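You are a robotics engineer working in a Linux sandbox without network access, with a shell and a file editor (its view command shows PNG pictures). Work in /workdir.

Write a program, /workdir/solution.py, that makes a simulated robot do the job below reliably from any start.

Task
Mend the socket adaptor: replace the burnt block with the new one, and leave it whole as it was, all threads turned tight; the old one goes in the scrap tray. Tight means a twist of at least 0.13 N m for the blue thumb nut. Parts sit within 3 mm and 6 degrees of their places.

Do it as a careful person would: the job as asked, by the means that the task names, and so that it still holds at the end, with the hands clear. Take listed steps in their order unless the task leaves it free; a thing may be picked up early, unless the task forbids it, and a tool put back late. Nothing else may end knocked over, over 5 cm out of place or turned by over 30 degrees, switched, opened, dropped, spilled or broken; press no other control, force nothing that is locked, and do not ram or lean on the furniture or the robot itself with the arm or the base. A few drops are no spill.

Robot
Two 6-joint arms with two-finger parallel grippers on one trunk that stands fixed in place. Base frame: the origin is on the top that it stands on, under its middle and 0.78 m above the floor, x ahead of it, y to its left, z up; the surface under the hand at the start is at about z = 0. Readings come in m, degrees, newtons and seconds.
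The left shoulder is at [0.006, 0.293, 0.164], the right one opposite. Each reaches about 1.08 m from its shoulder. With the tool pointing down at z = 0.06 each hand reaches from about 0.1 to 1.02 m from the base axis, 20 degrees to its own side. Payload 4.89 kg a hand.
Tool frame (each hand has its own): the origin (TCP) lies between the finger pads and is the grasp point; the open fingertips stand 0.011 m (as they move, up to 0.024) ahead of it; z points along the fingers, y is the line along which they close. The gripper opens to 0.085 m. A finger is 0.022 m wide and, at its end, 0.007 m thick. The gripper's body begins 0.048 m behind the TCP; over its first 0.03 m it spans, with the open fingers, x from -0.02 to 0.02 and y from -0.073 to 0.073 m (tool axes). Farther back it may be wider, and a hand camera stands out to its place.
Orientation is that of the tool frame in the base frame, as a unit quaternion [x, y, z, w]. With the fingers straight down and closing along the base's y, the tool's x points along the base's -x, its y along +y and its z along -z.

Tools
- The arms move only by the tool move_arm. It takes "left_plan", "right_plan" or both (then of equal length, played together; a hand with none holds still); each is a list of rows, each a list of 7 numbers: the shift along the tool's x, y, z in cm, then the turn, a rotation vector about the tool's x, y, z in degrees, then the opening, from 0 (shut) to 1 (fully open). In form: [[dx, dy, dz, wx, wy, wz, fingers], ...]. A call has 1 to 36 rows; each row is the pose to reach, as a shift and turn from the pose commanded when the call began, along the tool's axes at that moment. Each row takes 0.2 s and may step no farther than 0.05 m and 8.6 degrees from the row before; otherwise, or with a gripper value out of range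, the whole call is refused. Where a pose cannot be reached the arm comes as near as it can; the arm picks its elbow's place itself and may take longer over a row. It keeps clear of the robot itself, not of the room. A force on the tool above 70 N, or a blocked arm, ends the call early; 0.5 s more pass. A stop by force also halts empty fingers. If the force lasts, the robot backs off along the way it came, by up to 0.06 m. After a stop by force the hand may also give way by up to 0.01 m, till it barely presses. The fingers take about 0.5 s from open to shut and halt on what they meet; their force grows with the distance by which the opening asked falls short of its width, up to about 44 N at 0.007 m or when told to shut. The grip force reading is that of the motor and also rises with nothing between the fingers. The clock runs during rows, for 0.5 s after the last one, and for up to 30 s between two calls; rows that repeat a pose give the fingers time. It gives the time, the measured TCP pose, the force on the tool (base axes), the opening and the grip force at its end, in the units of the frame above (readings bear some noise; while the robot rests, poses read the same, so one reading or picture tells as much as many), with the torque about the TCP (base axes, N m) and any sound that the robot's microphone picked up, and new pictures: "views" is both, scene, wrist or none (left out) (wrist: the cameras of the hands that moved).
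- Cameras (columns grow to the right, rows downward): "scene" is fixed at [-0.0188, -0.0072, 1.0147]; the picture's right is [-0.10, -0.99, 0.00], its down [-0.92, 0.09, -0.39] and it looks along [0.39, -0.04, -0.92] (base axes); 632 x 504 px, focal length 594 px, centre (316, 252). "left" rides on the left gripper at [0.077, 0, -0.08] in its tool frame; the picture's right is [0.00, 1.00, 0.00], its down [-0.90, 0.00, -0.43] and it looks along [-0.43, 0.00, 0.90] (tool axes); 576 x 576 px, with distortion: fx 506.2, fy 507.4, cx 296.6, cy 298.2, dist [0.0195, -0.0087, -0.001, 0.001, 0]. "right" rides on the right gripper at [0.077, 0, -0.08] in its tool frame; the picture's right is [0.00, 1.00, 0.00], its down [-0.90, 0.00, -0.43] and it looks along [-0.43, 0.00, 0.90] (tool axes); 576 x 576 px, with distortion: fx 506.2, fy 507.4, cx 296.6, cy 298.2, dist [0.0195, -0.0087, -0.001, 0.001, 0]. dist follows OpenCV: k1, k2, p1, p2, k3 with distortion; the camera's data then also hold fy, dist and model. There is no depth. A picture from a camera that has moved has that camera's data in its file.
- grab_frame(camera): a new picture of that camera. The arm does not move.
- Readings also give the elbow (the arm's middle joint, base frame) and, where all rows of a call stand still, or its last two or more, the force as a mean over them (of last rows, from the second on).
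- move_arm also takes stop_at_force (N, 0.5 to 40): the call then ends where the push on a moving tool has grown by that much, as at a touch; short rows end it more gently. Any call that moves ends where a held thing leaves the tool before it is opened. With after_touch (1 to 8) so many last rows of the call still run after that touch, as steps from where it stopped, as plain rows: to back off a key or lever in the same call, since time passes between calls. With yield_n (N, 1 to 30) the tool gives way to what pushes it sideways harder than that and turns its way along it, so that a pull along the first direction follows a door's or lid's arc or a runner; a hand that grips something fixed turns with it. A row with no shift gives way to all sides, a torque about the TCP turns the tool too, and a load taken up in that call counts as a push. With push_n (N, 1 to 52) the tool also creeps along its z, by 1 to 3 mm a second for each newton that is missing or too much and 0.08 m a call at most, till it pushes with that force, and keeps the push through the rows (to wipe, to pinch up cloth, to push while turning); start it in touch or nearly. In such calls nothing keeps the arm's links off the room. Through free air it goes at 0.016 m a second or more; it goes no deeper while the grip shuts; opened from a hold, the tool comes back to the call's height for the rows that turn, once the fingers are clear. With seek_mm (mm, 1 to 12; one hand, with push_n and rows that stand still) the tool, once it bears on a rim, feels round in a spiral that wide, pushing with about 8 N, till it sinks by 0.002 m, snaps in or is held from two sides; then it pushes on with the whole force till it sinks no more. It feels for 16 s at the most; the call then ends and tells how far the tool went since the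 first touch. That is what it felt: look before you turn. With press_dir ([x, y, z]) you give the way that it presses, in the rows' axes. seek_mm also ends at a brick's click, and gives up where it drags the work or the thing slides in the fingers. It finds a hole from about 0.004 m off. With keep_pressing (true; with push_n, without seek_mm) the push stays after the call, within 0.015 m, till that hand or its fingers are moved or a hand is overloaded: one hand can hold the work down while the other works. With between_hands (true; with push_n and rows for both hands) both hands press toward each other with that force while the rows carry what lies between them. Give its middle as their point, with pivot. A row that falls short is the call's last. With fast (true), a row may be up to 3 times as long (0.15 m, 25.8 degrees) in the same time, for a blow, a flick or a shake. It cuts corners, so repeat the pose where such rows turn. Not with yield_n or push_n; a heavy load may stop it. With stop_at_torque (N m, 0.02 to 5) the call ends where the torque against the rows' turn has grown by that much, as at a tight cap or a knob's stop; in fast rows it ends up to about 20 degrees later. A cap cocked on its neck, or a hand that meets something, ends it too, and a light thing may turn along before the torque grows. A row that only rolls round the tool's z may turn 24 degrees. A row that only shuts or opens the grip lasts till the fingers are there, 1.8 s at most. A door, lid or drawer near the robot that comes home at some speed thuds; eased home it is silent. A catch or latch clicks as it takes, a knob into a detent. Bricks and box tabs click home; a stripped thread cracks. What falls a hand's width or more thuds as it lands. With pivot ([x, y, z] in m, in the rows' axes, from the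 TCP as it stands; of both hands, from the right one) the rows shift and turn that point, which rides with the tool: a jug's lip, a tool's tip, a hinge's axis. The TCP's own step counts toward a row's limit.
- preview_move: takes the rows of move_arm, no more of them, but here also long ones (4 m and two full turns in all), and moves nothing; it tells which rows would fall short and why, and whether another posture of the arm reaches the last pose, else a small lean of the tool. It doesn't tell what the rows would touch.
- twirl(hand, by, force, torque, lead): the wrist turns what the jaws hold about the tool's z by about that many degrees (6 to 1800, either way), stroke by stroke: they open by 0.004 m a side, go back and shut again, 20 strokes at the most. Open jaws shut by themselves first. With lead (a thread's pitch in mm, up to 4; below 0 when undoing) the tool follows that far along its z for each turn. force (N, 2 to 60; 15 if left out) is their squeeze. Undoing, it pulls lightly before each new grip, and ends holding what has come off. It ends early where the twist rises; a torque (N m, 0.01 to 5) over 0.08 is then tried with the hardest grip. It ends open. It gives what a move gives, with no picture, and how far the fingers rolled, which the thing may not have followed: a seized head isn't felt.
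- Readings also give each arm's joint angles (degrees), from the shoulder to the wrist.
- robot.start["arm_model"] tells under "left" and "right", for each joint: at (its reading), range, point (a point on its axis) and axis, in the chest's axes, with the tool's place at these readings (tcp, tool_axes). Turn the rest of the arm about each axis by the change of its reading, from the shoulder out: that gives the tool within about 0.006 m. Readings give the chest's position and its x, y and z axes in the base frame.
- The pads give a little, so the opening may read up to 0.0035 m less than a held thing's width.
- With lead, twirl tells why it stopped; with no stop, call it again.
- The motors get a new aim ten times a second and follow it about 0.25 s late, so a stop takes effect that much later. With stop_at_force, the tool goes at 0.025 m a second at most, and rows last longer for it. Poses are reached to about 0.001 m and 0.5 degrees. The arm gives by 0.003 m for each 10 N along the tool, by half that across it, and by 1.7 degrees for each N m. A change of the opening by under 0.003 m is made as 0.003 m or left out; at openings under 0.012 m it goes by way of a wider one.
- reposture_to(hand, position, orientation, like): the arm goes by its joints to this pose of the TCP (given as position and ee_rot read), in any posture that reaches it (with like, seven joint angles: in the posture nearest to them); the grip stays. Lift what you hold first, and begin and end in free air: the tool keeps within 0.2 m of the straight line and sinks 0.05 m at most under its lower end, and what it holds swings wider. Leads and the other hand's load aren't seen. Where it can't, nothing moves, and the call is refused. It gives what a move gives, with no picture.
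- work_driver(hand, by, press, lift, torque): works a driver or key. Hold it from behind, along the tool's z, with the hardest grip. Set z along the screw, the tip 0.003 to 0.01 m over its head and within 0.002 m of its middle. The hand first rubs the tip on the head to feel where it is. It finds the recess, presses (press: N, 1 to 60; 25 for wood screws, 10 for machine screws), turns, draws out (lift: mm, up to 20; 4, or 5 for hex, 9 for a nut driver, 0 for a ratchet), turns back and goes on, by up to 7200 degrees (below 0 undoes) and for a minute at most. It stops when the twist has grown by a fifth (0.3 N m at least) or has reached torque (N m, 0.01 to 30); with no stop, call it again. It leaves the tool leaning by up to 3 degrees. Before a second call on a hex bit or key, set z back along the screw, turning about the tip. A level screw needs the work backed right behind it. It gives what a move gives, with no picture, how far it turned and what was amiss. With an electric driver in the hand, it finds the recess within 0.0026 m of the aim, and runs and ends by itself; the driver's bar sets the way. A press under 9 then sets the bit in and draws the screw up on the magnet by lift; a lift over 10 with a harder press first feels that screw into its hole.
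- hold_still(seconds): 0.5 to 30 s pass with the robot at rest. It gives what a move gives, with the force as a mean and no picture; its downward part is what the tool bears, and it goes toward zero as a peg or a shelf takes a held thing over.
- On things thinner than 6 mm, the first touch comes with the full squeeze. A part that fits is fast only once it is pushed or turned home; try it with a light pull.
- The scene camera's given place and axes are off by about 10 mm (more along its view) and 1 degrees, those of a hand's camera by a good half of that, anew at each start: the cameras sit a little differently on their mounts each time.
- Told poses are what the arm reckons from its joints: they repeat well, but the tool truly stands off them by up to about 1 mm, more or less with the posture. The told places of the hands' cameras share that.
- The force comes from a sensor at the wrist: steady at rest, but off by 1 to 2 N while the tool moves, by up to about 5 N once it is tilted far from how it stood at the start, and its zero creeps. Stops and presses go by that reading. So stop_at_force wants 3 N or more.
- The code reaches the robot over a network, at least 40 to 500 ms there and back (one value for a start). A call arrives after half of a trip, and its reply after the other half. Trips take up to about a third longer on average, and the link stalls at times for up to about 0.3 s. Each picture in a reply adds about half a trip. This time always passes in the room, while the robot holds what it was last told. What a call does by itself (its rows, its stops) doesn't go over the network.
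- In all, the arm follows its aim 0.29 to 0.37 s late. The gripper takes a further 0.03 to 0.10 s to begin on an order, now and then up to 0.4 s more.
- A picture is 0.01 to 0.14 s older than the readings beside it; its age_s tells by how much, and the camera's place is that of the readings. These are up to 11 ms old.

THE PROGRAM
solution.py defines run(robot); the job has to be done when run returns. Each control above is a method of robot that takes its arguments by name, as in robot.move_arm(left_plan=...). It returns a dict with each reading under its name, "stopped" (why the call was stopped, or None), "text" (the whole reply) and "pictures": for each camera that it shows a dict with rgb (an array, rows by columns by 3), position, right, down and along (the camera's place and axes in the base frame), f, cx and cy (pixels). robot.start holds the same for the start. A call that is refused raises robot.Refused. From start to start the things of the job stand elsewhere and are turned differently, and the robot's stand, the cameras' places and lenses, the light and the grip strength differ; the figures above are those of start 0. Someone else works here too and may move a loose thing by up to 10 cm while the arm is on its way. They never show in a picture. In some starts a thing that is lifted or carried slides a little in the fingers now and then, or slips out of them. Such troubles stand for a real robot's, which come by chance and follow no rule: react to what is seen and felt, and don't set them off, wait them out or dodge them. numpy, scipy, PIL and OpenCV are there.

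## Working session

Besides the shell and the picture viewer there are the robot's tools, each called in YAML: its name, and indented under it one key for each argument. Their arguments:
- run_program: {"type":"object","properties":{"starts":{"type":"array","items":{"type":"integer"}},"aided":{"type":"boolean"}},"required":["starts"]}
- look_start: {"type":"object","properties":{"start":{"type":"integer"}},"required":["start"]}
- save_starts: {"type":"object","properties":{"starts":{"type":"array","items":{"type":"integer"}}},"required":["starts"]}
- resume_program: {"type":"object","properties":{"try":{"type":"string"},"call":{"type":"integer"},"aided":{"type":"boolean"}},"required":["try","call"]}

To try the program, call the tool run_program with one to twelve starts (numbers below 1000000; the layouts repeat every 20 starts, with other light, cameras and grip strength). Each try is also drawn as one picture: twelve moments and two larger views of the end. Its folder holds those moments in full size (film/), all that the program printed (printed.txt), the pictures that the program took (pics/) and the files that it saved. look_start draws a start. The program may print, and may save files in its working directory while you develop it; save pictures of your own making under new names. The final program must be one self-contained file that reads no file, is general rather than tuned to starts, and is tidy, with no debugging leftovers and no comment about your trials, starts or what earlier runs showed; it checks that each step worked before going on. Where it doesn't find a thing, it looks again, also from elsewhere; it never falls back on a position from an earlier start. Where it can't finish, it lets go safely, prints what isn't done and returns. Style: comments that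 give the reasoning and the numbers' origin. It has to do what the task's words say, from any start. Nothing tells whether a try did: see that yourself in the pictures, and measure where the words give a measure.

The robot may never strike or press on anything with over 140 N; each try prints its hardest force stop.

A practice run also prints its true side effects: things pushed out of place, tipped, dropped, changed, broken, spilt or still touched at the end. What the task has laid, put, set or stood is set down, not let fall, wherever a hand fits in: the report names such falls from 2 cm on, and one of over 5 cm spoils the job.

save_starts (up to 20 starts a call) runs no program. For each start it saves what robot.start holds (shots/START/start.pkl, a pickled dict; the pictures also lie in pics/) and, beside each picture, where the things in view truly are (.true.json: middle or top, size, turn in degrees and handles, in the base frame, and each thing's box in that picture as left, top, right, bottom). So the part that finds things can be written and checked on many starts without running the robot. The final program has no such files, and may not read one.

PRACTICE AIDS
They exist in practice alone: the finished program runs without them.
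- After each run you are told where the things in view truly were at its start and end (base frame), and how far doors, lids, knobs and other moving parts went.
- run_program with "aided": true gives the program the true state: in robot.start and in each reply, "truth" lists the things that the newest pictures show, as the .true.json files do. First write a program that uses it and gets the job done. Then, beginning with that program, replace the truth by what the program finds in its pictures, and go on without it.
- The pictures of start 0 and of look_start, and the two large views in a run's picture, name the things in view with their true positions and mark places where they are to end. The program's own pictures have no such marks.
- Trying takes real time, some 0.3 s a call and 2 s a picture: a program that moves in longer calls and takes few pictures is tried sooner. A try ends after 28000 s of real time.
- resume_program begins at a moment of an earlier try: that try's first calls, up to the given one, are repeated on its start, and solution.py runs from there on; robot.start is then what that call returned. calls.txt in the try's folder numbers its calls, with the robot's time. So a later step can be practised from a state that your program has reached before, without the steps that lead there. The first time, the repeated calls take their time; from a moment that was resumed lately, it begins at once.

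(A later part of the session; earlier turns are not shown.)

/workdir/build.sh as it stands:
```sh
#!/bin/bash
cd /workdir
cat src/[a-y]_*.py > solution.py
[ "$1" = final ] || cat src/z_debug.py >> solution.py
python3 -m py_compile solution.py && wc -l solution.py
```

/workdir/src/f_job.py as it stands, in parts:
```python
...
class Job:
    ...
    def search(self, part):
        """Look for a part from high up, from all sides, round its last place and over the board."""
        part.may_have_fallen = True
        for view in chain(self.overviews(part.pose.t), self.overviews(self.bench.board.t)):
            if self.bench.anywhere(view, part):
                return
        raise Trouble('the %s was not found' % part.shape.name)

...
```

run_program:
  starts: [160,162,173,168,164,165]
  aided: true

```text
start 160: the program ran to its end; ended at 906 s after 529 calls; force stops 0; side effects: none; picture: runs/027_start160/film.png
truly, at the start (base frame, m): new block middle [0.265, -0.195, 0.02], turned -90.0 degrees; socket adaptor cover middle [0.285, -0.01, 0.079], turned -90.0 degrees; blue thumb nut middle [0.285, 0.046, 0.102], turned -90.0 degrees; blue thumb nut middle [0.285, -0.066, 0.102], turned -90.0 degrees; scrap tray top [0.37, -0.195, 0.013], turned -90.0 degrees; spray nozzle middle [0.618, -0.488, 0.199], turned to 90.0 degrees (shut 0.0, open 90.0); spray head middle [0.574, -0.465, 0.111], turned 152.0 degrees; spray trigger middle [0.607, -0.483, 0.162], turned to -0.0 degrees (shut 0.0, open 20.0); purple spray bottle middle [0.571, -0.464, 0.081], turned 152.0 degrees; leaflet middle [0.58, 0.1, 0.133], turned -90.0 degrees; red iron middle [0.642, -0.221, 0.129], turned 150.0 degrees; folded brown cloth middle [0.377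, -0.725, 0.119], its own corners [[0.243, -0.614, 0.117], [0.245, -0.62, 0.119], [0.249, -0.621, 0.121], [0.256, -0.617, 0.122]], 27% lying open; bagged grey laundry middle [0.697, -0.792, 0.12]; folded teal batik headscarf middle [0.379, -0.734, 0.126], its own corners [[0.258, -0.63, 0.125], [0.259, -0.636, 0.126], [0.264, -0.636, 0.128], [0.27, -0.633, 0.129]], 27% lying open; folded blue jersey middle [0.355, -0.698, 0.093], turned -91.0 degrees; iron cord middle [0.805, 0.017, 0.079]
truly, at the end (base frame, m): new block middle [0.285, -0.01, 0.064], turned -90.0 degrees; red guard plate middle [0.285, -0.01, 0.079], turned -91.0 degrees; socket adaptor cover middle [0.286, -0.01, 0.079], turned -91.0 degrees; blue thumb nut middle [0.166, 0.02, 0.015], turned -145.0 degrees; blue thumb nut middle [0.284, -0.066, 0.102], turned 175.0 degrees; burnt block middle [0.371, -0.185, 0.024], turned -90.0 degrees; scrap tray top [0.37, -0.195, 0.013], turned -90.0 degrees; socket adaptor base middle [0.285, -0.01, 0.06], turned -91.0 degrees; socket repair board middle [0.295, -0.07, 0.028], turned -90.0 degrees; scrap tray middle [0.37, -0.195, 0.023], turned -90.0 degrees; leaflet middle [0.58, 0.1, 0.133], turned -90.0 degrees
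truly, parts that move: spray nozzle turns from 0 (shut) to 90 (open) degrees: 90 at the start, 90 to 90 on the way, 90 at the end; spray trigger turns from 0 (shut) to 20 (open) degrees: -0 at the start, -0 to -0 on the way, -0 at the end; heat dial turns from 0 (shut) to 270 (open) degrees: 0 at the start, 0 to 0 on the way, 0 at the end
no ('shallow',) for new block
staged new block narrow is plain [215.0, -142.9, 30.6] y90.0 t0.0 gap 12.4 call 166
   done in 14 calls
no ('drag',) for new block
  seated new block True [0.9, -0.3, -0.4] y0.0 t0.2 | [0.7, 0.1, -0.5] y0.1 t1.1 | [0.8, -0.1, 0.1] y0.1 t0.9
   done in 19 calls
staged guard plate off is off [207.4, -91.5, 16.2] y90.1 t0.0 gap 16.0 call 211
   done in 14 calls
no ('drag',) for guard plate
no ('shallow',) for guard plate
  seated guard plate True [-0.0, -0.6, -0.0] y0.1 t0.3 | [-0.4, -0.4, -0.0] y0.1 t0.8 | [-0.2, -0.5, 0.3] y0.1 t0.5
   done in 19 calls
staged cover drag is drag [362.3, -27.4, 41.9] y88.7 t0.0 gap 5.3 call 258
   done in 22 calls
staged cover off is off [369.8, 58.8, 41.9] y89.8 t0.0 gap 14.1 call 289
   done in 14 calls
no ('shallow',) for cover
  seated cover True [0.2, -0.9, 0.0] y-0.2 t0.3 | [-0.1, -1.0, -0.3] y-0.1 t0.4 | [0.0, -1.0, -0.1] y-0.1 t0.2
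   done in 19 calls
no ('shallow',) for thumb nut
no ('off', 'narrow') for thumb nut
no ('drag',) for thumb nut
A nut was tightened with 0.24 N m.
   done in 59 calls
calls 396 clock 906.4 wall 1407 began 05:37:43

start 162: the program ran to its end; ended at 1110 s after 618 calls; force stops 0; side effects: none; picture: runs/027_start162/film.png
truly, at the start (base frame, m): new block middle [0.315, -0.145, 0.02], turned -90.0 degrees; socket adaptor cover middle [0.335, 0.04, 0.079], turned -90.0 degrees; blue thumb nut middle [0.335, 0.096, 0.102], turned -90.0 degrees; blue thumb nut middle [0.335, -0.016, 0.102], turned -90.0 degrees; scrap tray top [0.42, -0.145, 0.013], turned -90.0 degrees; spray head middle [0.624, -0.415, 0.111], turned 152.0 degrees; spray trigger middle [0.657, -0.433, 0.162], turned to -0.0 degrees (shut 0.0, open 20.0); leaflet middle [0.63, 0.15, 0.133], turned -90.0 degrees; heat dial middle [0.674, -0.213, 0.101], turned to 0.0 degrees (shut 0.0, open 270.0); red iron middle [0.692, -0.171, 0.129], turned 150.0 degrees; purple spray bottle middle [0.621, -0.413, 0.081], turned 152.0 degrees; scrap tray middle [0.42, -0.145, 0.023], turned -90.0 degrees; socket adaptor base middle [0.335, 0.04, 0.06], turned -90.0 degrees
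truly, at the end (base frame, m): new block middle [0.335, 0.041, 0.064], turned -91.0 degrees; red guard plate middle [0.335, 0.041, 0.079], turned -91.0 degrees; socket adaptor cover middle [0.334, 0.041, 0.079], turned -90.0 degrees; blue thumb nut middle [0.215, 0.041, 0.015], turned -150.0 degrees; blue thumb nut middle [0.334, -0.015, 0.102], turned 149.0 degrees; burnt block middle [0.421, -0.136, 0.024], turned -90.0 degrees; scrap tray top [0.42, -0.145, 0.013], turned -90.0 degrees; socket adaptor base middle [0.335, 0.041, 0.06], turned -91.0 degrees; socket repair board middle [0.345, -0.02, 0.028], turned -90.0 degrees; scrap tray middle [0.42, -0.145, 0.023], turned -90.0 degrees; leaflet middle [0.63, 0.15, 0.133], turned -90.0 degrees; heat dial middle [0.674, -0.213, 0.101], turned to 0.0 degrees (shut 0.0, open 270.0)
truly, parts that move: spray trigger turns from 0 (shut) to 20 (open) degrees: -0 at the start, -0 to -0 on the way, -0 at the end; heat dial turns from 0 (shut) to 270 (open) degrees: 0 at the start, 0 to 0 on the way, 0 at the end; right brass key turns from -60 (shut) to 60 (open) degrees: -60 at the start, -60 to -60 on the way, -60 at the end
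no ('shallow',) for new block
staged new block off is off [256.0, -112.9, 31.6] y89.9 t0.0 gap 20.6 call 174
   done in 14 calls
staged new block drag is drag [352.7, -124.0, 31.4] y89.4 t0.0 gap 10.9 call 197
  seated new block True [0.5, -0.0, -0.0] y0.0 t0.1 | [0.4, 0.4, -0.1] y0.1 t0.7 | [0.5, 0.2, 0.5] y0.0 t0.6
   done in 29 calls
staged guard plate off is off [298.8, 151.5, 17.4] y179.4 t0.0 gap 14.9 call 236
   done in 14 calls
staged guard plate shallow is shallow [365.4, 156.2, 17.4] y179.7 t0.0 gap 20.1 call 260
The guard plate slipped out of the fingers.
   done in 22 calls
no ('drag',) for guard plate
  seated guard plate True [0.3, -0.4, 0.0] y-0.1 t0.2 | [0.2, -0.5, 0.2] y-0.1 t0.6 | [0.2, -0.4, 0.0] y-0.1 t0.3
   done in 19 calls
staged cover drag is drag [411.2, 34.5, 42.5] y86.4 t0.0 gap 3.1 call 313
   done in 23 calls
staged cover off is off [427.5, 99.3, 42.7] y89.3 t0.0 gap 22.7 call 346
   done in 14 calls
no ('shallow',) for cover
  seated cover True [0.1, 0.5, -0.1] y0.1 t0.2 | [-0.0, 0.6, 0.2] y0.1 t0.3 | [0.0, 0.6, 0.2] y0.1 t0.3
   done in 19 calls
no ('drag',) for thumb nut
no ('shallow',) for thumb nut
no ('off', 'narrow') for thumb nut
A nut was tightened with 0.26 N m.
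   done in 56 calls
calls 450 clock 1109.5 wall 1672 began 05:37:43

start 173: the program ran to its end; ended at 1081 s after 617 calls; force stops 0; side effects: none; picture: runs/027_start173/film.png
truly, at the start (base frame, m): new block middle [0.315, -0.045, 0.02], turned -90.0 degrees; socket adaptor cover middle [0.335, 0.14, 0.079], turned -90.0 degrees; blue thumb nut middle [0.335, 0.196, 0.102], turned -90.0 degrees; blue thumb nut middle [0.335, 0.084, 0.102], turned -90.0 degrees; scrap tray top [0.42, -0.045, 0.013], turned -90.0 degrees; leaflet middle [0.63, 0.25, 0.133], turned -90.0 degrees; socket adaptor base middle [0.335, 0.14, 0.06], turned -90.0 degrees; heat dial middle [0.674, -0.114, 0.101], turned to 0.0 degrees (shut 0.0, open 270.0); scrap tray middle [0.42, -0.045, 0.023], turned -90.0 degrees; red iron middle [0.692, -0.071, 0.129], turned 150.0 degrees; socket repair board middle [0.345, 0.08, 0.028], turned -90.0 degrees
truly, at the end (base frame, m): new block middle [0.335, 0.139, 0.064], turned -90.0 degrees; red guard plate middle [0.336, 0.139, 0.079], turned -90.0 degrees; socket adaptor cover middle [0.335, 0.139, 0.079], turned -90.0 degrees; blue thumb nut middle [0.226, -0.08, 0.015], turned -59.0 degrees; blue thumb nut middle [0.335, 0.083, 0.102], turned -169.0 degrees; burnt block middle [0.42, -0.043, 0.024], turned -89.0 degrees; scrap tray top [0.42, -0.045, 0.013], turned -90.0 degrees; socket adaptor base middle [0.335, 0.139, 0.06], turned -90.0 degrees; socket repair board middle [0.345, 0.08, 0.028], turned -90.0 degrees; scrap tray middle [0.42, -0.045, 0.023], turned -90.0 degrees; leaflet middle [0.63, 0.25, 0.133], turned -90.0 degrees; heat dial middle [0.674, -0.114, 0.101], turned to 0.0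 degrees (shut 0.0, open 270.0)
truly, parts that move: heat dial turns from 0 (shut) to 270 (open) degrees: 0 at the start, 0 to 0 on the way, 0 at the end
no ('shallow',) for new block
staged new block drag is drag [346.0, -53.3, 30.7] y90.1 t0.0 gap 18.3 call 165
   done in 21 calls
staged new block narrow is narrow [341.8, -40.9, 30.6] y90.3 t0.0 gap 22.3 call 195
  seated new block True [-0.2, -0.0, -0.3] y0.1 t1.6 | [-0.2, 0.5, -0.7] y0.1 t0.6 | [-0.2, 0.2, 0.2] y0.1 t0.9
   done in 21 calls
staged guard plate drag is drag [256.9, 152.6, 16.0] y90.1 t0.0 gap 20.9 call 226
   done in 22 calls
staged guard plate off is off [236.9, 61.2, 15.7] y90.2 t0.0 gap 12.6 call 258
   done in 14 calls
no ('shallow',) for guard plate
  seated guard plate True [-0.0, -0.7, 0.2] y-0.0 t0.5 | [-0.0, -0.6, -0.2] y-0.0 t0.5 | [-0.0, -0.7, 0.1] y-0.0 t0.3
   done in 19 calls
staged cover drag is off [423.7, 153.6, 42.3] y90.0 t0.0 gap 18.3 call 303
   done in 14 calls
no ('shallow',) for cover
staged cover narrow is narrow [426.1, 175.1, 42.2] y90.4 t0.0 gap 21.4 call 329
The cover slipped out of the fingers.
  seated cover True [0.2, -0.3, 0.0] y0.0 t0.5 | [-0.2, -0.3, -0.1] y0.0 t0.4 | [0.1, -0.3, 0.1] y0.1 t0.1
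   done in 37 calls
no ('shallow',) for thumb nut
no ('off', 'narrow') for thumb nut
no ('drag',) for thumb nut
A nut was tightened with 0.23 N m.
   done in 58 calls
calls 437 clock 1080.8 wall 1680 began 05:38:05

start 168: the program ran to its end; ended at 1099 s after 678 calls; force stops 0; side effects: none; picture: runs/027_start168/film.png
truly, at the start (base frame, m): new block middle [0.315, -0.195, 0.02], turned -90.0 degrees; socket adaptor cover middle [0.335, -0.01, 0.079], turned -90.0 degrees; blue thumb nut middle [0.335, 0.046, 0.102], turned -90.0 degrees; blue thumb nut middle [0.335, -0.066, 0.102], turned -90.0 degrees; scrap tray top [0.42, -0.195, 0.013], turned -90.0 degrees; spray head middle [0.624, -0.465, 0.111], turned 152.0 degrees; leaflet middle [0.63, 0.1, 0.133], turned -90.0 degrees; spray nozzle middle [0.668, -0.488, 0.199], turned to 90.0 degrees (shut 0.0, open 90.0); purple spray bottle middle [0.621, -0.464, 0.081], turned 152.0 degrees; heat dial middle [0.674, -0.264, 0.101], turned to 0.0 degrees (shut 0.0, open 270.0); red iron middle [0.692, -0.221, 0.129], turned 150.0 degrees; socket adaptor base middle [0.335, -0.01, 0.06], turned -90.0 degrees; scrap tray middle [0.42, -0.195, 0.023], turned -90.0 degrees; socket repair board middle [0.345, -0.07, 0.028], turned -90.0 degrees; iron cord middle [0.855, 0.017, 0.079]; folded blue jersey middle [0.405, -0.698, 0.093], turned -91.0 degrees
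truly, at the end (base frame, m): new block middle [0.335, -0.01, 0.064], turned -90.0 degrees; red guard plate middle [0.335, -0.011, 0.079], turned -91.0 degrees; socket adaptor cover middle [0.336, -0.011, 0.079], turned -90.0 degrees; blue thumb nut middle [0.216, 0.039, 0.015], turned -143.0 degrees; blue thumb nut middle [0.335, -0.067, 0.102], turned -164.0 degrees; burnt block middle [0.422, -0.197, 0.024], turned -90.0 degrees; scrap tray top [0.42, -0.195, 0.013], turned -90.0 degrees; socket adaptor base middle [0.335, -0.011, 0.06], turned -90.0 degrees; socket repair board middle [0.345, -0.07, 0.028], turned -90.0 degrees; scrap tray middle [0.42, -0.195, 0.023], turned -90.0 degrees; leaflet middle [0.63, 0.1, 0.133], turned -90.0 degrees; heat dial middle [0.674, -0.264, 0.101], turned to 0.0 degrees (shut 0.0, open 270.0)
truly, parts that move: spray nozzle turns from 0 (shut) to 90 (open) degrees: 90 at the start, 90 to 90 on the way, 90 at the end; heat dial turns from 0 (shut) to 270 (open) degrees: 0 at the start, 0 to 0 on the way, 0 at the end
staged new block drag is drag [354.8, -142.0, 30.7] y90.8 t0.0 gap 8.6 call 164
   done in 21 calls
staged new block off is off [228.4, -202.5, 30.8] y0.7 t0.0 gap 21.0 call 195
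   done in 14 calls
no ('shallow',) for new block
  seated new block True [0.3, -0.3, 0.1] y0.2 t0.1 | [0.3, -0.0, -0.3] y0.1 t1.7 | [0.3, -0.2, 0.2] y0.2 t1.1
   done in 19 calls
staged guard plate off is off [269.7, -82.5, 16.5] y90.6 t0.0 gap 8.9 call 239
   done in 14 calls
staged guard plate shallow is shallow [258.0, -76.1, 16.5] y90.8 t0.0 gap 20.5 call 263
   done in 22 calls
staged guard plate drag is drag [257.5, -59.6, 16.9] y90.3 t0.0 gap 20.9 call 295
  seated guard plate True [0.1, -0.3, 0.0] y-0.3 t0.2 | [0.2, -0.0, -0.1] y-0.2 t0.4 | [0.1, -0.2, 0.4] y-0.3 t0.2
   done in 29 calls
staged cover narrow is narrow [437.6, -56.4, 42.1] y90.3 t0.0 gap 6.0 call 334
   done in 14 calls
staged cover drag is drag [418.6, -3.4, 41.8] y91.4 t0.0 gap 12.4 call 358
   done in 22 calls
no ('shallow',) for cover
  seated cover True [0.1, -0.5, 0.2] y0.1 t0.1 | [0.2, -0.7, 0.1] y0.1 t0.2 | [0.2, -0.6, 0.0] y0.1 t0.1
   done in 19 calls
no ('shallow',) for thumb nut
no ('drag',) for thumb nut
no ('off', 'narrow') for thumb nut
A nut was tightened with 0.25 N m.
   done in 57 calls
calls 471 clock 1098.8 wall 1682 began 05:37:43

start 164: the program ran to its end; ended at 1286 s after 655 calls; force stops 0; side effects: none; picture: runs/027_start164/film.png
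truly, at the start (base frame, m): new block middle [0.315, -0.095, 0.02], turned -90.0 degrees; socket adaptor cover middle [0.335, 0.09, 0.079], turned -90.0 degrees; blue thumb nut middle [0.335, 0.146, 0.102], turned -90.0 degrees; blue thumb nut middle [0.335, 0.034, 0.102], turned -90.0 degrees; scrap tray top [0.42, -0.095, 0.013], turned -90.0 degrees; heat dial middle [0.674, -0.164, 0.101], turned to 0.0 degrees (shut 0.0, open 270.0); red iron middle [0.692, -0.121, 0.129], turned 150.0 degrees; spray head middle [0.624, -0.365, 0.111], turned 152.0 degrees; leaflet middle [0.63, 0.2, 0.133], turned -90.0 degrees; scrap tray middle [0.42, -0.095, 0.023], turned -90.0 degrees; purple spray bottle middle [0.621, -0.364, 0.081], turned 152.0 degrees; socket adaptor base middle [0.335, 0.09, 0.06], turned -90.0 degrees; socket repair board middle [0.345, 0.03, 0.028], turned -90.0 degrees; iron plug middle [0.935, 0.292, 0.085], turned -81.0 degrees; iron cord middle [0.855, 0.117, 0.079]; hanging socket middle [0.915, 0.294, 0.044], turned -81.0 degrees
truly, at the end (base frame, m): new block middle [0.335, 0.091, 0.064], turned -90.0 degrees; red guard plate middle [0.336, 0.09, 0.079], turned -91.0 degrees; socket adaptor cover middle [0.336, 0.09, 0.079], turned -91.0 degrees; blue thumb nut middle [0.215, 0.041, 0.015], turned -145.0 degrees; blue thumb nut middle [0.335, 0.034, 0.102], turned 161.0 degrees; burnt block middle [0.421, -0.091, 0.024], turned -90.0 degrees; scrap tray top [0.42, -0.095, 0.013], turned -90.0 degrees; socket adaptor base middle [0.335, 0.09, 0.06], turned -90.0 degrees; socket repair board middle [0.345, 0.03, 0.028], turned -90.0 degrees; scrap tray middle [0.42, -0.095, 0.023], turned -90.0 degrees; leaflet middle [0.63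, 0.2, 0.133], turned -90.0 degrees; heat dial middle [0.674, -0.164, 0.101], turned to 0.0 degrees (shut 0.0, open 270.0)
truly, parts that move: heat dial turns from 0 (shut) to 270 (open) degrees: 0 at the start, 0 to 0 on the way, 0 at the end
no ('shallow',) for new block
staged new block narrow is drag [359.3, -55.8, 31.5] y89.9 t0.0 gap 4.3 call 173
   done in 22 calls
no ('drag',) for new block
  seated new block True [0.5, -0.6, -0.1] y0.4 t1.2 | [0.6, -0.0, -0.4] y0.6 t0.4 | [0.5, -0.4, 0.5] y0.5 t0.2
   done in 19 calls
staged guard plate drag is drag [274.9, 75.0, 17.6] y89.5 t0.0 gap 3.9 call 226
   done in 30 calls
staged guard plate shallow is narrow [321.0, -40.6, 17.9] y-0.3 t0.0 gap 4.7 call 273
   done in 14 calls
staged guard plate off is off [292.8, -48.9, 18.1] y-0.4 t0.0 gap 18.3 call 297
  seated guard plate True [0.3, -0.7, -0.0] y-0.3 t0.6 | [-0.0, -0.3, -0.3] y-0.2 t0.6 | [0.1, -0.5, 0.3] y-0.3 t0.3
   done in 21 calls
no ('shallow',) for cover
staged cover drag is drag [416.9, 111.3, 43.0] y89.7 t0.0 gap 10.6 call 330
   done in 21 calls
staged cover narrow is narrow [428.3, 74.2, 43.3] y89.7 t0.0 gap 22.2 call 361
  seated cover True [-0.1, -1.2, 0.0] y-0.1 t0.3 | [-0.2, -0.9, -0.1] y-0.1 t0.1 | [-0.1, -1.1, 0.4] y-0.1 t0.2
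   done in 21 calls
no ('off', 'narrow') for thumb nut
no ('drag',) for thumb nut
no ('shallow',) for thumb nut
A nut was tightened with 0.24 N m.
   done in 56 calls
calls 451 clock 1285.9 wall 1880 began 05:38:06

start 165: the program ran to its end; ended at 1002 s after 588 calls; force stops 0; side effects: none; picture: runs/027_start165/film.png
truly, at the start (base frame, m): new block middle [0.315, -0.095, 0.02], turned -90.0 degrees; socket adaptor cover middle [0.335, 0.09, 0.079], turned -90.0 degrees; blue thumb nut middle [0.335, 0.146, 0.102], turned -90.0 degrees; blue thumb nut middle [0.335, 0.034, 0.102], turned -90.0 degrees; scrap tray top [0.42, -0.095, 0.013], turned -90.0 degrees; spray head middle [0.624, -0.365, 0.111], turned 152.0 degrees; heat dial middle [0.674, -0.163, 0.101], turned to 0.0 degrees (shut 0.0, open 270.0); leaflet middle [0.63, 0.2, 0.133], turned -90.0 degrees; red iron middle [0.692, -0.121, 0.129], turned 150.0 degrees; spray trigger middle [0.657, -0.383, 0.162], turned to -0.0 degrees (shut 0.0, open 20.0); scrap tray middle [0.42, -0.095, 0.023], turned -90.0 degrees; purple spray bottle middle [0.621, -0.363, 0.081], turned 152.0 degrees; socket adaptor base middle [0.335, 0.09, 0.06], turned -90.0 degrees; socket repair board middle [0.345, 0.03, 0.028], turned -90.0 degrees
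truly, at the end (base frame, m): red guard plate middle [0.335, 0.09, 0.079], turned -91.0 degrees; socket adaptor cover middle [0.334, 0.091, 0.079], turned -91.0 degrees; blue thumb nut middle [0.214, 0.041, 0.015], turned -144.0 degrees; blue thumb nut middle [0.334, 0.034, 0.102], turned -173.0 degrees; burnt block middle [0.421, -0.091, 0.024], turned -90.0 degrees; scrap tray top [0.42, -0.095, 0.013], turned -90.0 degrees; socket adaptor base middle [0.335, 0.09, 0.06], turned -91.0 degrees; socket repair board middle [0.345, 0.03, 0.028], turned -90.0 degrees; scrap tray middle [0.42, -0.095, 0.023], turned -90.0 degrees; leaflet middle [0.63, 0.2, 0.133], turned -90.0 degrees; heat dial middle [0.674, -0.163, 0.101], turned to 0.0 degrees (shut 0.0, open 270.0)
truly, parts that move: heat dial turns from 0 (shut) to 270 (open) degrees: 0 at the start, 0 to 0 on the way, 0 at the end; spray trigger turns from 0 (shut) to 20 (open) degrees: -0 at the start, -0 to -0 on the way, -0 at the end; right brass key turns from -60 (shut) to 60 (open) degrees: -60 at the start, -60 to -60 on the way, -60 at the end
staged new block narrow is narrow [344.5, -107.6, 31.1] y89.8 t0.0 gap 19.3 call 163
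The new block slipped out of the fingers.
   done in 51 calls
no ('drag',) for new block
no ('shallow',) for new block
  seated new block True [0.5, -0.1, -0.2] y0.4 t0.4 | [0.0, 0.1, -0.4] y0.4 t1.3 | [0.3, 0.0, -0.0] y0.5 t1.1
   done in 19 calls
staged guard plate off is off [270.5, 160.8, 17.3] y89.4 t0.0 gap 6.8 call 247
   done in 14 calls
no ('shallow',) for guard plate
staged guard plate drag is shallow [315.7, -40.0, 17.5] y-0.3 t0.0 gap 10.5 call 272
  seated guard plate True [0.3, -0.3, 0.1] y0.0 t0.2 | [-0.0, -0.1, -0.1] y0.1 t0.7 | [0.1, -0.2, 0.3] y0.1 t0.2
   done in 21 calls
staged cover drag is drag [420.0, 40.8, 42.4] y89.7 t0.0 gap 3.6 call 302
   done in 14 calls
staged cover off is off [412.7, 143.3, 42.8] y89.8 t0.0 gap 8.2 call 326
   done in 14 calls
no ('shallow',) for cover
  seated cover True [1.2, 0.8, -0.1] y-0.1 t0.1 | [0.8, 0.7, -0.2] y-0.1 t0.1 | [1.0, 0.7, -0.2] y-0.1 t0.1
   done in 19 calls
no ('drag',) for thumb nut
no ('off', 'narrow') for thumb nut
no ('shallow',) for thumb nut
A nut was tightened with 0.25 N m.
   done in 58 calls
calls 432 clock 1002.4 wall 1566 began 05:37:42
```

```bash
cd /workdir && cp -r src dev/src_v5 && ./build.sh
```

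```text
1608 solution.py
```

run_program:
  starts: [200,201,202,203,204,205,206,207,208,209]
  aided: true

```text
start 200: the program ran to its end; ended at 667 s after 350 calls; force stops 0; side effects: none; picture: runs/028_start200/film.png
truly, at the start (base frame, m): new block middle [0.265, -0.195, 0.02], turned -90.0 degrees; socket adaptor cover middle [0.285, -0.01, 0.079], turned -90.0 degrees; blue thumb nut middle [0.285, 0.046, 0.102], turned -90.0 degrees; blue thumb nut middle [0.285, -0.066, 0.102], turned -90.0 degrees; scrap tray top [0.37, -0.195, 0.013], turned -90.0 degrees; spray head middle [0.574, -0.465, 0.111], turned 152.0 degrees; spray trigger middle [0.607, -0.483, 0.162], turned to -0.0 degrees (shut 0.0, open 20.0); leaflet middle [0.58, 0.1, 0.133], turned -90.0 degrees; heat dial middle [0.624, -0.263, 0.101], turned to 0.0 degrees (shut 0.0, open 270.0); red iron middle [0.642, -0.221, 0.129], turned 150.0 degrees; purple spray bottle middle [0.571, -0.463, 0.081], turned 152.0 degrees; scrap tray middle [0.37, -0.195, 0.023], turned -90.0 degrees; iron cord middle [0.805, 0.018, 0.079]; socket adaptor base middle [0.285, -0.01, 0.06], turned -90.0 degrees; iron plug middle [0.885, 0.192, 0.085], turned -81.0 degrees
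truly, at the end (base frame, m): red guard plate middle [0.285, -0.01, 0.079], turned -90.0 degrees; socket adaptor cover middle [0.285, -0.011, 0.079], turned -90.0 degrees; blue thumb nut middle [0.285, 0.046, 0.102], turned -18.0 degrees; blue thumb nut middle [0.284, -0.066, 0.102], turned 84.0 degrees; burnt block middle [0.371, -0.194, 0.024], turned -90.0 degrees; scrap tray top [0.37, -0.195, 0.013], turned -90.0 degrees; socket adaptor base middle [0.285, -0.01, 0.06], turned -90.0 degrees; socket repair board middle [0.295, -0.07, 0.028], turned -90.0 degrees; scrap tray middle [0.37, -0.195, 0.023], turned -90.0 degrees
truly, parts that move: spray trigger turns from 0 (shut) to 20 (open) degrees: -0 at the start, -0 to -0 on the way, -0 at the end; heat dial turns from 0 (shut) to 270 (open) degrees: 0 at the start, 0 to 0 on the way, 0 at the end
A nut was tightened with 0.25 N m.
A nut was tightened with 0.27 N m.
The adaptor is mended and the burnt block is in the scrap tray.
calls 320 clock 666.2 wall 1006 began 06:12:24

start 201: the program ran to its end; ended at 680 s after 382 calls; force stops 0; side effects: none; picture: runs/028_start201/film.png
truly, at the start (base frame, m): new block middle [0.315, -0.145, 0.02], turned -90.0 degrees; socket adaptor cover middle [0.335, 0.04, 0.079], turned -90.0 degrees; blue thumb nut middle [0.335, 0.096, 0.102], turned -90.0 degrees; blue thumb nut middle [0.335, -0.016, 0.102], turned -90.0 degrees; spray head middle [0.624, -0.415, 0.111], turned 152.0 degrees; spray nozzle middle [0.668, -0.438, 0.199], turned to 90.0 degrees (shut 0.0, open 90.0); spray trigger middle [0.657, -0.433, 0.162], turned to -0.0 degrees (shut 0.0, open 20.0); heat dial middle [0.674, -0.214, 0.101], turned to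 0.0 degrees (shut 0.0, open 270.0); red iron middle [0.692, -0.171, 0.129], turned 150.0 degrees; purple spray bottle middle [0.621, -0.414, 0.081], turned 152.0 degrees; leaflet middle [0.63, 0.15, 0.133], turned -90.0 degrees; socket adaptor base middle [0.335, 0.04, 0.06], turned -90.0 degrees; scrap tray middle [0.42, -0.145, 0.023], turned -90.0 degrees; iron cord middle [0.855, 0.067, 0.079]; folded brown cloth middle [0.427, -0.675, 0.119], its own corners [[0.293, -0.564, 0.117], [0.295, -0.57, 0.119], [0.299, -0.571, 0.121], [0.306, -0.567, 0.122]], 27% lying open
truly, at the end (base frame, m): red guard plate middle [0.335, 0.04, 0.079], turned -91.0 degrees; socket adaptor cover middle [0.336, 0.04, 0.079], turned -91.0 degrees; blue thumb nut middle [0.335, 0.096, 0.102], turned -16.0 degrees; blue thumb nut middle [0.334, -0.016, 0.102], turned 89.0 degrees; burnt block middle [0.421, -0.139, 0.024], turned -91.0 degrees; scrap tray top [0.42, -0.145, 0.013], turned -90.0 degrees; socket adaptor base middle [0.335, 0.04, 0.06], turned -90.0 degrees; socket repair board middle [0.345, -0.02, 0.028], turned -90.0 degrees; scrap tray middle [0.42, -0.145, 0.023], turned -90.0 degrees
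truly, parts that move: spray nozzle turns from 0 (shut) to 90 (open) degrees: 90 at the start, 90 to 90 on the way, 90 at the end; spray trigger turns from 0 (shut) to 20 (open) degrees: -0 at the start, -0 to -0 on the way, -0 at the end; heat dial turns from 0 (shut) to 270 (open) degrees: 0 at the start, 0 to 0 on the way, 0 at the end; left brass key turns from -60 (shut) to 60 (open) degrees: -60 at the start, -60 to -60 on the way, -60 at the end; right brass key turns from -60 (shut) to 60 (open) degrees: -60 at the start, -60 to -60 on the way, -60 at the end
A nut was tightened with 0.24 N m.
A nut was tightened with 0.25 N m.
The adaptor is mended and the burnt block is in the scrap tray.
calls 335 clock 680.2 wall 1030 began 06:12:49

start 202: the program ran to its end; ended at 665 s after 348 calls; force stops 0; side effects: none; picture: runs/028_start202/film.png
truly, at the start (base frame, m): new block middle [0.315, -0.145, 0.02], turned -90.0 degrees; socket adaptor cover middle [0.335, 0.04, 0.079], turned -90.0 degrees; blue thumb nut middle [0.335, 0.096, 0.102], turned -90.0 degrees; blue thumb nut middle [0.335, -0.016, 0.102], turned -90.0 degrees; scrap tray top [0.42, -0.145, 0.013], turned -90.0 degrees; leaflet middle [0.63, 0.15, 0.133], turned -90.0 degrees; spray head middle [0.624, -0.415, 0.111], turned 152.0 degrees; heat dial middle [0.674, -0.213, 0.101], turned to 0.0 degrees (shut 0.0, open 270.0); red iron middle [0.692, -0.171, 0.129], turned 150.0 degrees; purple spray bottle middle [0.621, -0.413, 0.081], turned 152.0 degrees; scrap tray middle [0.42, -0.145, 0.023], turned -90.0 degrees; iron cord middle [0.855, 0.068, 0.079]; socket adaptor base middle [0.335, 0.04, 0.06], turned -90.0 degrees; iron plug middle [0.935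, 0.242, 0.085], turned -81.0 degrees; hanging socket middle [0.915, 0.245, 0.044], turned -81.0 degrees
truly, at the end (base frame, m): red guard plate middle [0.335, 0.04, 0.079], turned -91.0 degrees; socket adaptor cover middle [0.336, 0.041, 0.079], turned -91.0 degrees; blue thumb nut middle [0.336, 0.096, 0.102], turned -14.0 degrees; blue thumb nut middle [0.335, -0.016, 0.102], turned 93.0 degrees; burnt block middle [0.421, -0.146, 0.024], turned -90.0 degrees; scrap tray top [0.42, -0.145, 0.013], turned -90.0 degrees; socket adaptor base middle [0.335, 0.04, 0.06], turned -91.0 degrees; socket repair board middle [0.345, -0.02, 0.028], turned -90.0 degrees; scrap tray middle [0.42, -0.145, 0.023], turned -90.0 degrees
truly, parts that move: heat dial turns from 0 (shut) to 270 (open) degrees: 0 at the start, 0 to 0 on the way, 0 at the end
A nut was tightened with 0.25 N m.
A nut was tightened with 0.23 N m.
The adaptor is mended and the burnt block is in the scrap tray.
calls 318 clock 664.7 wall 1007 began 06:12:24

start 203: the program ran to its end; ended at 794 s after 358 calls; force stops 0; side effects: none; picture: runs/028_start203/film.png
truly, at the start (base frame, m): new block middle [0.315, -0.145, 0.02], turned -90.0 degrees; socket adaptor cover middle [0.335, 0.04, 0.079], turned -90.0 degrees; blue thumb nut middle [0.335, 0.096, 0.102], turned -90.0 degrees; blue thumb nut middle [0.335, -0.016, 0.102], turned -90.0 degrees; scrap tray top [0.42, -0.145, 0.013], turned -90.0 degrees; spray head middle [0.624, -0.415, 0.111], turned 152.0 degrees; heat dial middle [0.674, -0.214, 0.101], turned to 0.0 degrees (shut 0.0, open 270.0); leaflet middle [0.63, 0.15, 0.133], turned -90.0 degrees; spray nozzle middle [0.668, -0.438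, 0.199], turned to 90.0 degrees (shut 0.0, open 90.0); red iron middle [0.692, -0.171, 0.129], turned 150.0 degrees; spray trigger middle [0.657, -0.433, 0.162], turned to -0.0 degrees (shut 0.0, open 20.0); scrap tray middle [0.42, -0.145, 0.023], turned -90.0 degrees; purple spray bottle middle [0.621, -0.414, 0.081], turned 152.0 degrees; socket adaptor base middle [0.335, 0.04, 0.06], turned -90.0 degrees; socket repair board middle [0.345, -0.02, 0.028], turned -90.0 degrees
truly, at the end (base frame, m): red guard plate middle [0.335, 0.04, 0.079], turned -91.0 degrees; socket adaptor cover middle [0.334, 0.041, 0.079], turned -91.0 degrees; blue thumb nut middle [0.335, 0.096, 0.102], turned -12.0 degrees; blue thumb nut middle [0.334, -0.016, 0.102], turned 89.0 degrees; burnt block middle [0.42, -0.146, 0.024], turned -90.0 degrees; scrap tray top [0.42, -0.145, 0.013], turned -90.0 degrees; socket adaptor base middle [0.335, 0.04, 0.06], turned -91.0 degrees; socket repair board middle [0.345, -0.02, 0.028], turned -90.0 degrees; scrap tray middle [0.42, -0.145, 0.023], turned -90.0 degrees
truly, parts that move: heat dial turns from 0 (shut) to 270 (open) degrees: 0 at the start, 0 to 0 on the way, 0 at the end; spray nozzle turns from 0 (shut) to 90 (open) degrees: 90 at the start, 90 to 90 on the way, 90 at the end; spray trigger turns from 0 (shut) to 20 (open) degrees: -0 at the start, -0 to -0 on the way, -0 at the end; left brass key turns from -60 (shut) to 60 (open) degrees: -60 at the start, -60 to -60 on the way, -60 at the end; right brass key turns from -60 (shut) to 60 (open) degrees: -60 at the start, -60 to -60 on the way, -60 at the end
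A nut was tightened with 0.27 N m.
A nut was tightened with 0.24 N m.
The adaptor is mended and the burnt block is in the scrap tray.
calls 325 clock 792.8 wall 1159 began 06:12:48

start 204: the program ran to its end; ended at 751 s after 365 calls; force stops 0; side effects: none; picture: runs/028_start204/film.png
truly, at the start (base frame, m): new block middle [0.315, -0.095, 0.02], turned -90.0 degrees; socket adaptor cover middle [0.335, 0.09, 0.079], turned -90.0 degrees; blue thumb nut middle [0.335, 0.146, 0.102], turned -90.0 degrees; blue thumb nut middle [0.335, 0.034, 0.102], turned -90.0 degrees; scrap tray top [0.42, -0.095, 0.013], turned -90.0 degrees; leaflet middle [0.63, 0.2, 0.133], turned -90.0 degrees; heat dial middle [0.674, -0.163, 0.101], turned to 0.0 degrees (shut 0.0, open 270.0); spray head middle [0.624, -0.365, 0.111], turned 152.0 degrees; scrap tray middle [0.42, -0.095, 0.023], turned -90.0 degrees; red iron middle [0.692, -0.121, 0.129], turned 150.0 degrees; socket adaptor base middle [0.335, 0.09, 0.06], turned -90.0 degrees; socket repair board middle [0.345, 0.03, 0.028], turned -90.0 degrees; purple spray bottle middle [0.621, -0.363, 0.081], turned 152.0 degrees
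truly, at the end (base frame, m): red guard plate middle [0.335, 0.09, 0.079], turned -91.0 degrees; socket adaptor cover middle [0.334, 0.091, 0.079], turned -91.0 degrees; blue thumb nut middle [0.336, 0.146, 0.102], turned -32.0 degrees; blue thumb nut middle [0.335, 0.034, 0.102], turned 97.0 degrees; burnt block middle [0.419, -0.1, 0.024], turned -90.0 degrees; scrap tray top [0.42, -0.095, 0.013], turned -90.0 degrees; socket adaptor base middle [0.335, 0.09, 0.06], turned -91.0 degrees; socket repair board middle [0.345, 0.03, 0.028], turned -90.0 degrees; scrap tray middle [0.42, -0.095, 0.023], turned -90.0 degrees
truly, parts that move: heat dial turns from 0 (shut) to 270 (open) degrees: 0 at the start, 0 to 0 on the way, 0 at the end
A nut was tightened with 0.24 N m.
A nut was tightened with 0.28 N m.
The adaptor is mended and the burnt block is in the scrap tray.
calls 335 clock 749.9 wall 1092 began 06:12:49

start 205: the program ran to its end; ended at 766 s after 350 calls; force stops 0; side effects: none; picture: runs/028_start205/film.png
truly, at the start (base frame, m): new block middle [0.315, -0.095, 0.02], turned -90.0 degrees; socket adaptor cover middle [0.335, 0.09, 0.079], turned -90.0 degrees; blue thumb nut middle [0.335, 0.146, 0.102], turned -90.0 degrees; blue thumb nut middle [0.335, 0.034, 0.102], turned -90.0 degrees; scrap tray top [0.42, -0.095, 0.013], turned -90.0 degrees; heat dial middle [0.674, -0.164, 0.101], turned to 0.0 degrees (shut 0.0, open 270.0); red iron middle [0.692, -0.121, 0.129], turned 150.0 degrees; spray head middle [0.624, -0.365, 0.111], turned 152.0 degrees; leaflet middle [0.63, 0.2, 0.133], turned -90.0 degrees; spray nozzle middle [0.668, -0.388, 0.199], turned to 90.0 degrees (shut 0.0, open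 90.0); purple spray bottle middle [0.621, -0.364, 0.081], turned 152.0 degrees; scrap tray middle [0.42, -0.095, 0.023], turned -90.0 degrees; iron cord middle [0.855, 0.117, 0.079]; iron plug middle [0.935, 0.292, 0.085], turned -81.0 degrees; hanging socket middle [0.915, 0.294, 0.044], turned -81.0 degrees; socket repair board middle [0.345, 0.03, 0.028], turned -90.0 degrees
truly, at the end (base frame, m): red guard plate middle [0.335, 0.09, 0.079], turned -90.0 degrees; socket adaptor cover middle [0.335, 0.089, 0.079], turned -90.0 degrees; blue thumb nut middle [0.336, 0.145, 0.102], turned -28.0 degrees; blue thumb nut middle [0.334, 0.033, 0.102], turned 85.0 degrees; burnt block middle [0.42, -0.092, 0.024], turned -89.0 degrees; scrap tray top [0.42, -0.095, 0.013], turned -90.0 degrees; socket adaptor base middle [0.335, 0.089, 0.06], turned -91.0 degrees; socket repair board middle [0.345, 0.03, 0.028], turned -90.0 degrees; scrap tray middle [0.42, -0.095, 0.023], turned -90.0 degrees
truly, parts that move: heat dial turns from 0 (shut) to 270 (open) degrees: 0 at the start, 0 to 0 on the way, 0 at the end; spray nozzle turns from 0 (shut) to 90 (open) degrees: 90 at the start, 90 to 90 on the way, 90 at the end; left brass key turns from -60 (shut) to 60 (open) degrees: -60 at the start, -60 to -60 on the way, -60 at the end; right brass key turns from -60 (shut) to 60 (open) degrees: -60 at the start, -60 to -60 on the way, -60 at the end
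A nut was tightened with 0.24 N m.
A nut was tightened with 0.25 N m.
The adaptor is mended and the burnt block is in the scrap tray.
calls 320 clock 765.2 wall 1142 began 06:12:24

start 206: the program ran to its end; ended at 691 s after 359 calls; force stops 0; side effects: none; picture: runs/028_start206/film.png
truly, at the start (base frame, m): new block middle [0.315, -0.145, 0.02], turned -90.0 degrees; socket adaptor cover middle [0.335, 0.04, 0.079], turned -90.0 degrees; blue thumb nut middle [0.335, 0.096, 0.102], turned -90.0 degrees; blue thumb nut middle [0.335, -0.016, 0.102], turned -90.0 degrees; scrap tray top [0.42, -0.145, 0.013], turned -90.0 degrees; spray head middle [0.624, -0.415, 0.111], turned 152.0 degrees; heat dial middle [0.674, -0.214, 0.101], turned to 0.0 degrees (shut 0.0, open 270.0); leaflet middle [0.63, 0.15, 0.133], turned -90.0 degrees; red iron middle [0.692, -0.171, 0.129], turned 150.0 degrees; scrap tray middle [0.42, -0.145, 0.023], turned -90.0 degrees; purple spray bottle middle [0.621, -0.414, 0.081], turned 152.0 degrees; socket adaptor base middle [0.335, 0.04, 0.06], turned -90.0 degrees; socket repair board middle [0.345, -0.02, 0.028], turned -90.0 degrees
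truly, at the end (base frame, m): red guard plate middle [0.335, 0.039, 0.079], turned -91.0 degrees; socket adaptor cover middle [0.334, 0.039, 0.079], turned -90.0 degrees; blue thumb nut middle [0.335, 0.096, 0.102], turned -32.0 degrees; blue thumb nut middle [0.334, -0.016, 0.102], turned 92.0 degrees; burnt block middle [0.42, -0.143, 0.024], turned -90.0 degrees; scrap tray top [0.42, -0.145, 0.013], turned -90.0 degrees; socket adaptor base middle [0.335, 0.04, 0.06], turned -90.0 degrees; socket repair board middle [0.345, -0.02, 0.028], turned -90.0 degrees; scrap tray middle [0.42, -0.145, 0.023], turned -90.0 degrees
truly, parts that move: heat dial turns from 0 (shut) to 270 (open) degrees: 0 at the start, 0 to 0 on the way, 0 at the end; left brass key turns from -60 (shut) to 60 (open) degrees: -60 at the start, -60 to -60 on the way, -60 at the end; right brass key turns from -60 (shut) to 60 (open) degrees: -60 at the start, -60 to -60 on the way, -60 at the end
The cover slipped out of the fingers.
A nut was tightened with 0.25 N m.
A nut was tightened with 0.27 N m.
The adaptor is mended and the burnt block is in the scrap tray.
calls 327 clock 690.3 wall 1053 began 06:12:48

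start 207: the program ran to its end; ended at 769 s after 370 calls; force stops 0; side effects: none; picture: runs/028_start207/film.png
truly, at the start (base frame, m): new block middle [0.315, -0.145, 0.02], turned -90.0 degrees; socket adaptor cover middle [0.335, 0.04, 0.079], turned -90.0 degrees; blue thumb nut middle [0.335, 0.096, 0.102], turned -90.0 degrees; blue thumb nut middle [0.335, -0.016, 0.102], turned -90.0 degrees; spray head middle [0.624, -0.415, 0.111], turned 152.0 degrees; spray trigger middle [0.657, -0.433, 0.162], turned to -0.0 degrees (shut 0.0, open 20.0); heat dial middle [0.674, -0.214, 0.101], turned to 0.0 degrees (shut 0.0, open 270.0); red iron middle [0.692, -0.171, 0.129], turned 150.0 degrees; purple spray bottle middle [0.621, -0.414, 0.081], turned 152.0 degrees; leaflet middle [0.63, 0.15, 0.133], turned -90.0 degrees; socket adaptor base middle [0.335, 0.04, 0.06], turned -90.0 degrees; scrap tray middle [0.42, -0.145, 0.023], turned -90.0 degrees; socket repair board middle [0.345, -0.02, 0.028], turned -90.0 degrees
truly, at the end (base frame, m): red guard plate middle [0.335, 0.04, 0.079], turned -90.0 degrees; socket adaptor cover middle [0.335, 0.04, 0.079], turned -91.0 degrees; blue thumb nut middle [0.336, 0.096, 0.102], turned -10.0 degrees; blue thumb nut middle [0.334, -0.016, 0.102], turned 91.0 degrees; burnt block middle [0.42, -0.143, 0.024], turned -91.0 degrees; scrap tray top [0.42, -0.145, 0.013], turned -90.0 degrees; socket adaptor base middle [0.335, 0.04, 0.06], turned -91.0 degrees; socket repair board middle [0.345, -0.02, 0.028], turned -90.0 degrees; scrap tray middle [0.42, -0.145, 0.023], turned -90.0 degrees
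truly, parts that move: spray trigger turns from 0 (shut) to 20 (open) degrees: -0 at the start, -0 to -0 on the way, -0 at the end; heat dial turns from 0 (shut) to 270 (open) degrees: 0 at the start, 0 to 0 on the way, 0 at the end
A nut was tightened with 0.23 N m.
A nut was tightened with 0.29 N m.
The adaptor is mended and the burnt block is in the scrap tray.
calls 340 clock 767.9 wall 1130 began 06:13:11

start 208: the program ran to its end; ended at 631 s after 365 calls; force stops 0; side effects: none; picture: runs/028_start208/film.png
truly, at the start (base frame, m): new block middle [0.315, -0.195, 0.02], turned -90.0 degrees; socket adaptor cover middle [0.335, -0.01, 0.079], turned -90.0 degrees; blue thumb nut middle [0.335, 0.046, 0.102], turned -90.0 degrees; blue thumb nut middle [0.335, -0.066, 0.102], turned -90.0 degrees; scrap tray top [0.42, -0.195, 0.013], turned -90.0 degrees; spray head middle [0.624, -0.465, 0.111], turned 152.0 degrees; heat dial middle [0.674, -0.264, 0.101], turned to 0.0 degrees (shut 0.0, open 270.0); leaflet middle [0.63, 0.1, 0.133], turned -90.0 degrees; red iron middle [0.692, -0.221, 0.129], turned 150.0 degrees; purple spray bottle middle [0.621, -0.464, 0.081], turned 152.0 degrees; scrap tray middle [0.42, -0.195, 0.023], turned -90.0 degrees; socket adaptor base middle [0.335, -0.01, 0.06], turned -90.0 degrees; iron cord middle [0.855, 0.017, 0.079]; socket repair board middle [0.345, -0.07, 0.028], turned -90.0 degrees
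truly, at the end (base frame, m): red guard plate middle [0.336, -0.01, 0.079], turned -90.0 degrees; socket adaptor cover middle [0.336, -0.01, 0.079], turned -91.0 degrees; blue thumb nut middle [0.336, 0.046, 0.102], turned -137.0 degrees; blue thumb nut middle [0.335, -0.066, 0.102], turned 109.0 degrees; burnt block middle [0.421, -0.2, 0.024], turned -90.0 degrees; scrap tray top [0.42, -0.195, 0.013], turned -90.0 degrees; socket adaptor base middle [0.335, -0.01, 0.06], turned -91.0 degrees; socket repair board middle [0.345, -0.07, 0.028], turned -90.0 degrees; scrap tray middle [0.42, -0.195, 0.023], turned -90.0 degrees
truly, parts that move: heat dial turns from 0 (shut) to 270 (open) degrees: 0 at the start, 0 to 0 on the way, 0 at the end
A nut was tightened with 0.25 N m.
The thumb nut slipped out of the fingers.
A nut was tightened with 0.23 N m.
The adaptor is mended and the burnt block is in the scrap tray.
calls 333 clock 630.4 wall 945 began 06:13:12

start 209: the program ran to its end; ended at 752 s after 382 calls; force stops 0; side effects: none; picture: runs/028_start209/film.png
truly, at the start (base frame, m): new block middle [0.315, -0.145, 0.02], turned -90.0 degrees; socket adaptor cover middle [0.335, 0.04, 0.079], turned -90.0 degrees; blue thumb nut middle [0.335, 0.096, 0.102], turned -90.0 degrees; blue thumb nut middle [0.335, -0.016, 0.102], turned -90.0 degrees; scrap tray top [0.42, -0.145, 0.013], turned -90.0 degrees; spray head middle [0.624, -0.415, 0.111], turned 152.0 degrees; heat dial middle [0.674, -0.214, 0.101], turned to 0.0 degrees (shut 0.0, open 270.0); spray trigger middle [0.657, -0.433, 0.162], turned to -0.0 degrees (shut 0.0, open 20.0); red iron middle [0.692, -0.171, 0.129], turned 150.0 degrees; purple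 spray bottle middle [0.621, -0.414, 0.081], turned 152.0 degrees; leaflet middle [0.63, 0.15, 0.133], turned -90.0 degrees; scrap tray middle [0.42, -0.145, 0.023], turned -90.0 degrees; socket adaptor base middle [0.335, 0.04, 0.06], turned -90.0 degrees; iron cord middle [0.855, 0.067, 0.079]
truly, at the end (base frame, m): red guard plate middle [0.335, 0.04, 0.079], turned -91.0 degrees; socket adaptor cover middle [0.335, 0.041, 0.079], turned -91.0 degrees; blue thumb nut middle [0.335, 0.096, 0.102], turned -16.0 degrees; blue thumb nut middle [0.334, -0.016, 0.102], turned 86.0 degrees; burnt block middle [0.418, -0.136, 0.024], turned -90.0 degrees; scrap tray top [0.42, -0.145, 0.013], turned -90.0 degrees; socket adaptor base middle [0.335, 0.04, 0.06], turned -91.0 degrees; socket repair board middle [0.345, -0.02, 0.028], turned -90.0 degrees; scrap tray middle [0.42, -0.145, 0.023], turned -90.0 degrees
truly, parts that move: heat dial turns from 0 (shut) to 270 (open) degrees: 0 at the start, 0 to 0 on the way, 0 at the end; spray trigger turns from 0 (shut) to 20 (open) degrees: -0 at the start, -0 to -0 on the way, -0 at the end; left brass key turns from -60 (shut) to 60 (open) degrees: -60 at the start, -60 to -60 on the way, -60 at the end; right brass key turns from -60 (shut) to 60 (open) degrees: -60 at the start, -60 to -60 on the way, -60 at the end
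A nut was tightened with 0.24 N m.
A nut was tightened with 0.25 N m.
The adaptor is mended and the burnt block is in the scrap tray.
calls 335 clock 751.2 wall 1119 began 06:12:24
```

```bash
cd /workdir && for r in runs/028_*; do echo "== $r"; grep -oE "\['?[^]]*(crack|thud|click|sound|heard)[^]]*\]" $r/log.txt | sed -E "s/'head pan[^']*',? ?//" | sort | uniq -c | head -4; grep -E ">> (take|put_on|scrap|start_nut|run_down|is_seated|set_down|check_grasp|tighten|undo) .*-> False|>> (search|drag|turn_over|take_from_socket)|!!" $r/log.txt | cut -c1-110; python3 - $r <<'E'
import sys,re,ast,numpy as np
F=[(np.linalg.norm(ast.literal_eval(m.group(1))),l.split()[0]) for l in open(sys.argv[1]+'/log.txt') for m in [re.search(r' F (\[[^]]*\])',l)] if m]
print('   maxF',[(round(f,1),n) for f,n in sorted(F)[-3:]])
E
done
```

```text
== runs/028_start200
   maxF [(np.float64(3.3), '20'), (np.float64(3.4), '273'), (np.float64(3.5), '312')]
== runs/028_start201
   >> take <COVER [420.0, 80.8, 43.0] y91.6 t0.0> -> False  
   >> drag <COVER [440.4, 81.7, 42.4] y91.6 t0.0> -> None  
   >> take <COVER [440.4, 81.7, 42.4] y91.6 t0.0> -> False  
   maxF [(np.float64(4.0), '228'), (np.float64(6.9), '197'), (np.float64(8.0), '196')]
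== runs/028_start202
   maxF [(np.float64(3.3), '212'), (np.float64(4.5), '272'), (np.float64(7.9), '213')]
== runs/028_start203
   >> take <NEW [314.5, -144.4, 30.7] y89.7 t0.0> -> False  
   maxF [(np.float64(3.8), '119'), (np.float64(3.9), '221'), (np.float64(4.2), '197')]
== runs/028_start204
   maxF [(np.float64(3.1), '19'), (np.float64(3.4), '286'), (np.float64(4.1), '228')]
== runs/028_start205
   maxF [(np.float64(3.0), '120'), (np.float64(3.2), '214'), (np.float64(3.9), '273')]
== runs/028_start206
   !! take Slipped()
   !! pick Slipped()
   maxF [(np.float64(3.8), '19'), (np.float64(4.6), '18'), (np.float64(5.0), '279')]
== runs/028_start207
   maxF [(np.float64(3.4), '287'), (np.float64(3.6), '19'), (np.float64(4.8), '20')]
== runs/028_start208
   !! take Slipped()
   !! pick Slipped()
   maxF [(np.float64(3.5), '219'), (np.float64(3.5), '19'), (np.float64(3.6), '20')]
== runs/028_start209
   >> take <PLATE [255.9, 151.1, 16.6] y179.3 t0.0> -> False  
   >> drag <PLATE [289.4, 155.8, 17.1] y178.9 t0.0> -> None  
   >> take <PLATE [289.4, 155.8, 17.1] y178.9 t0.0> -> False  
   maxF [(np.float64(4.5), '160'), (np.float64(7.4), '183'), (np.float64(8.5), '182')]
```

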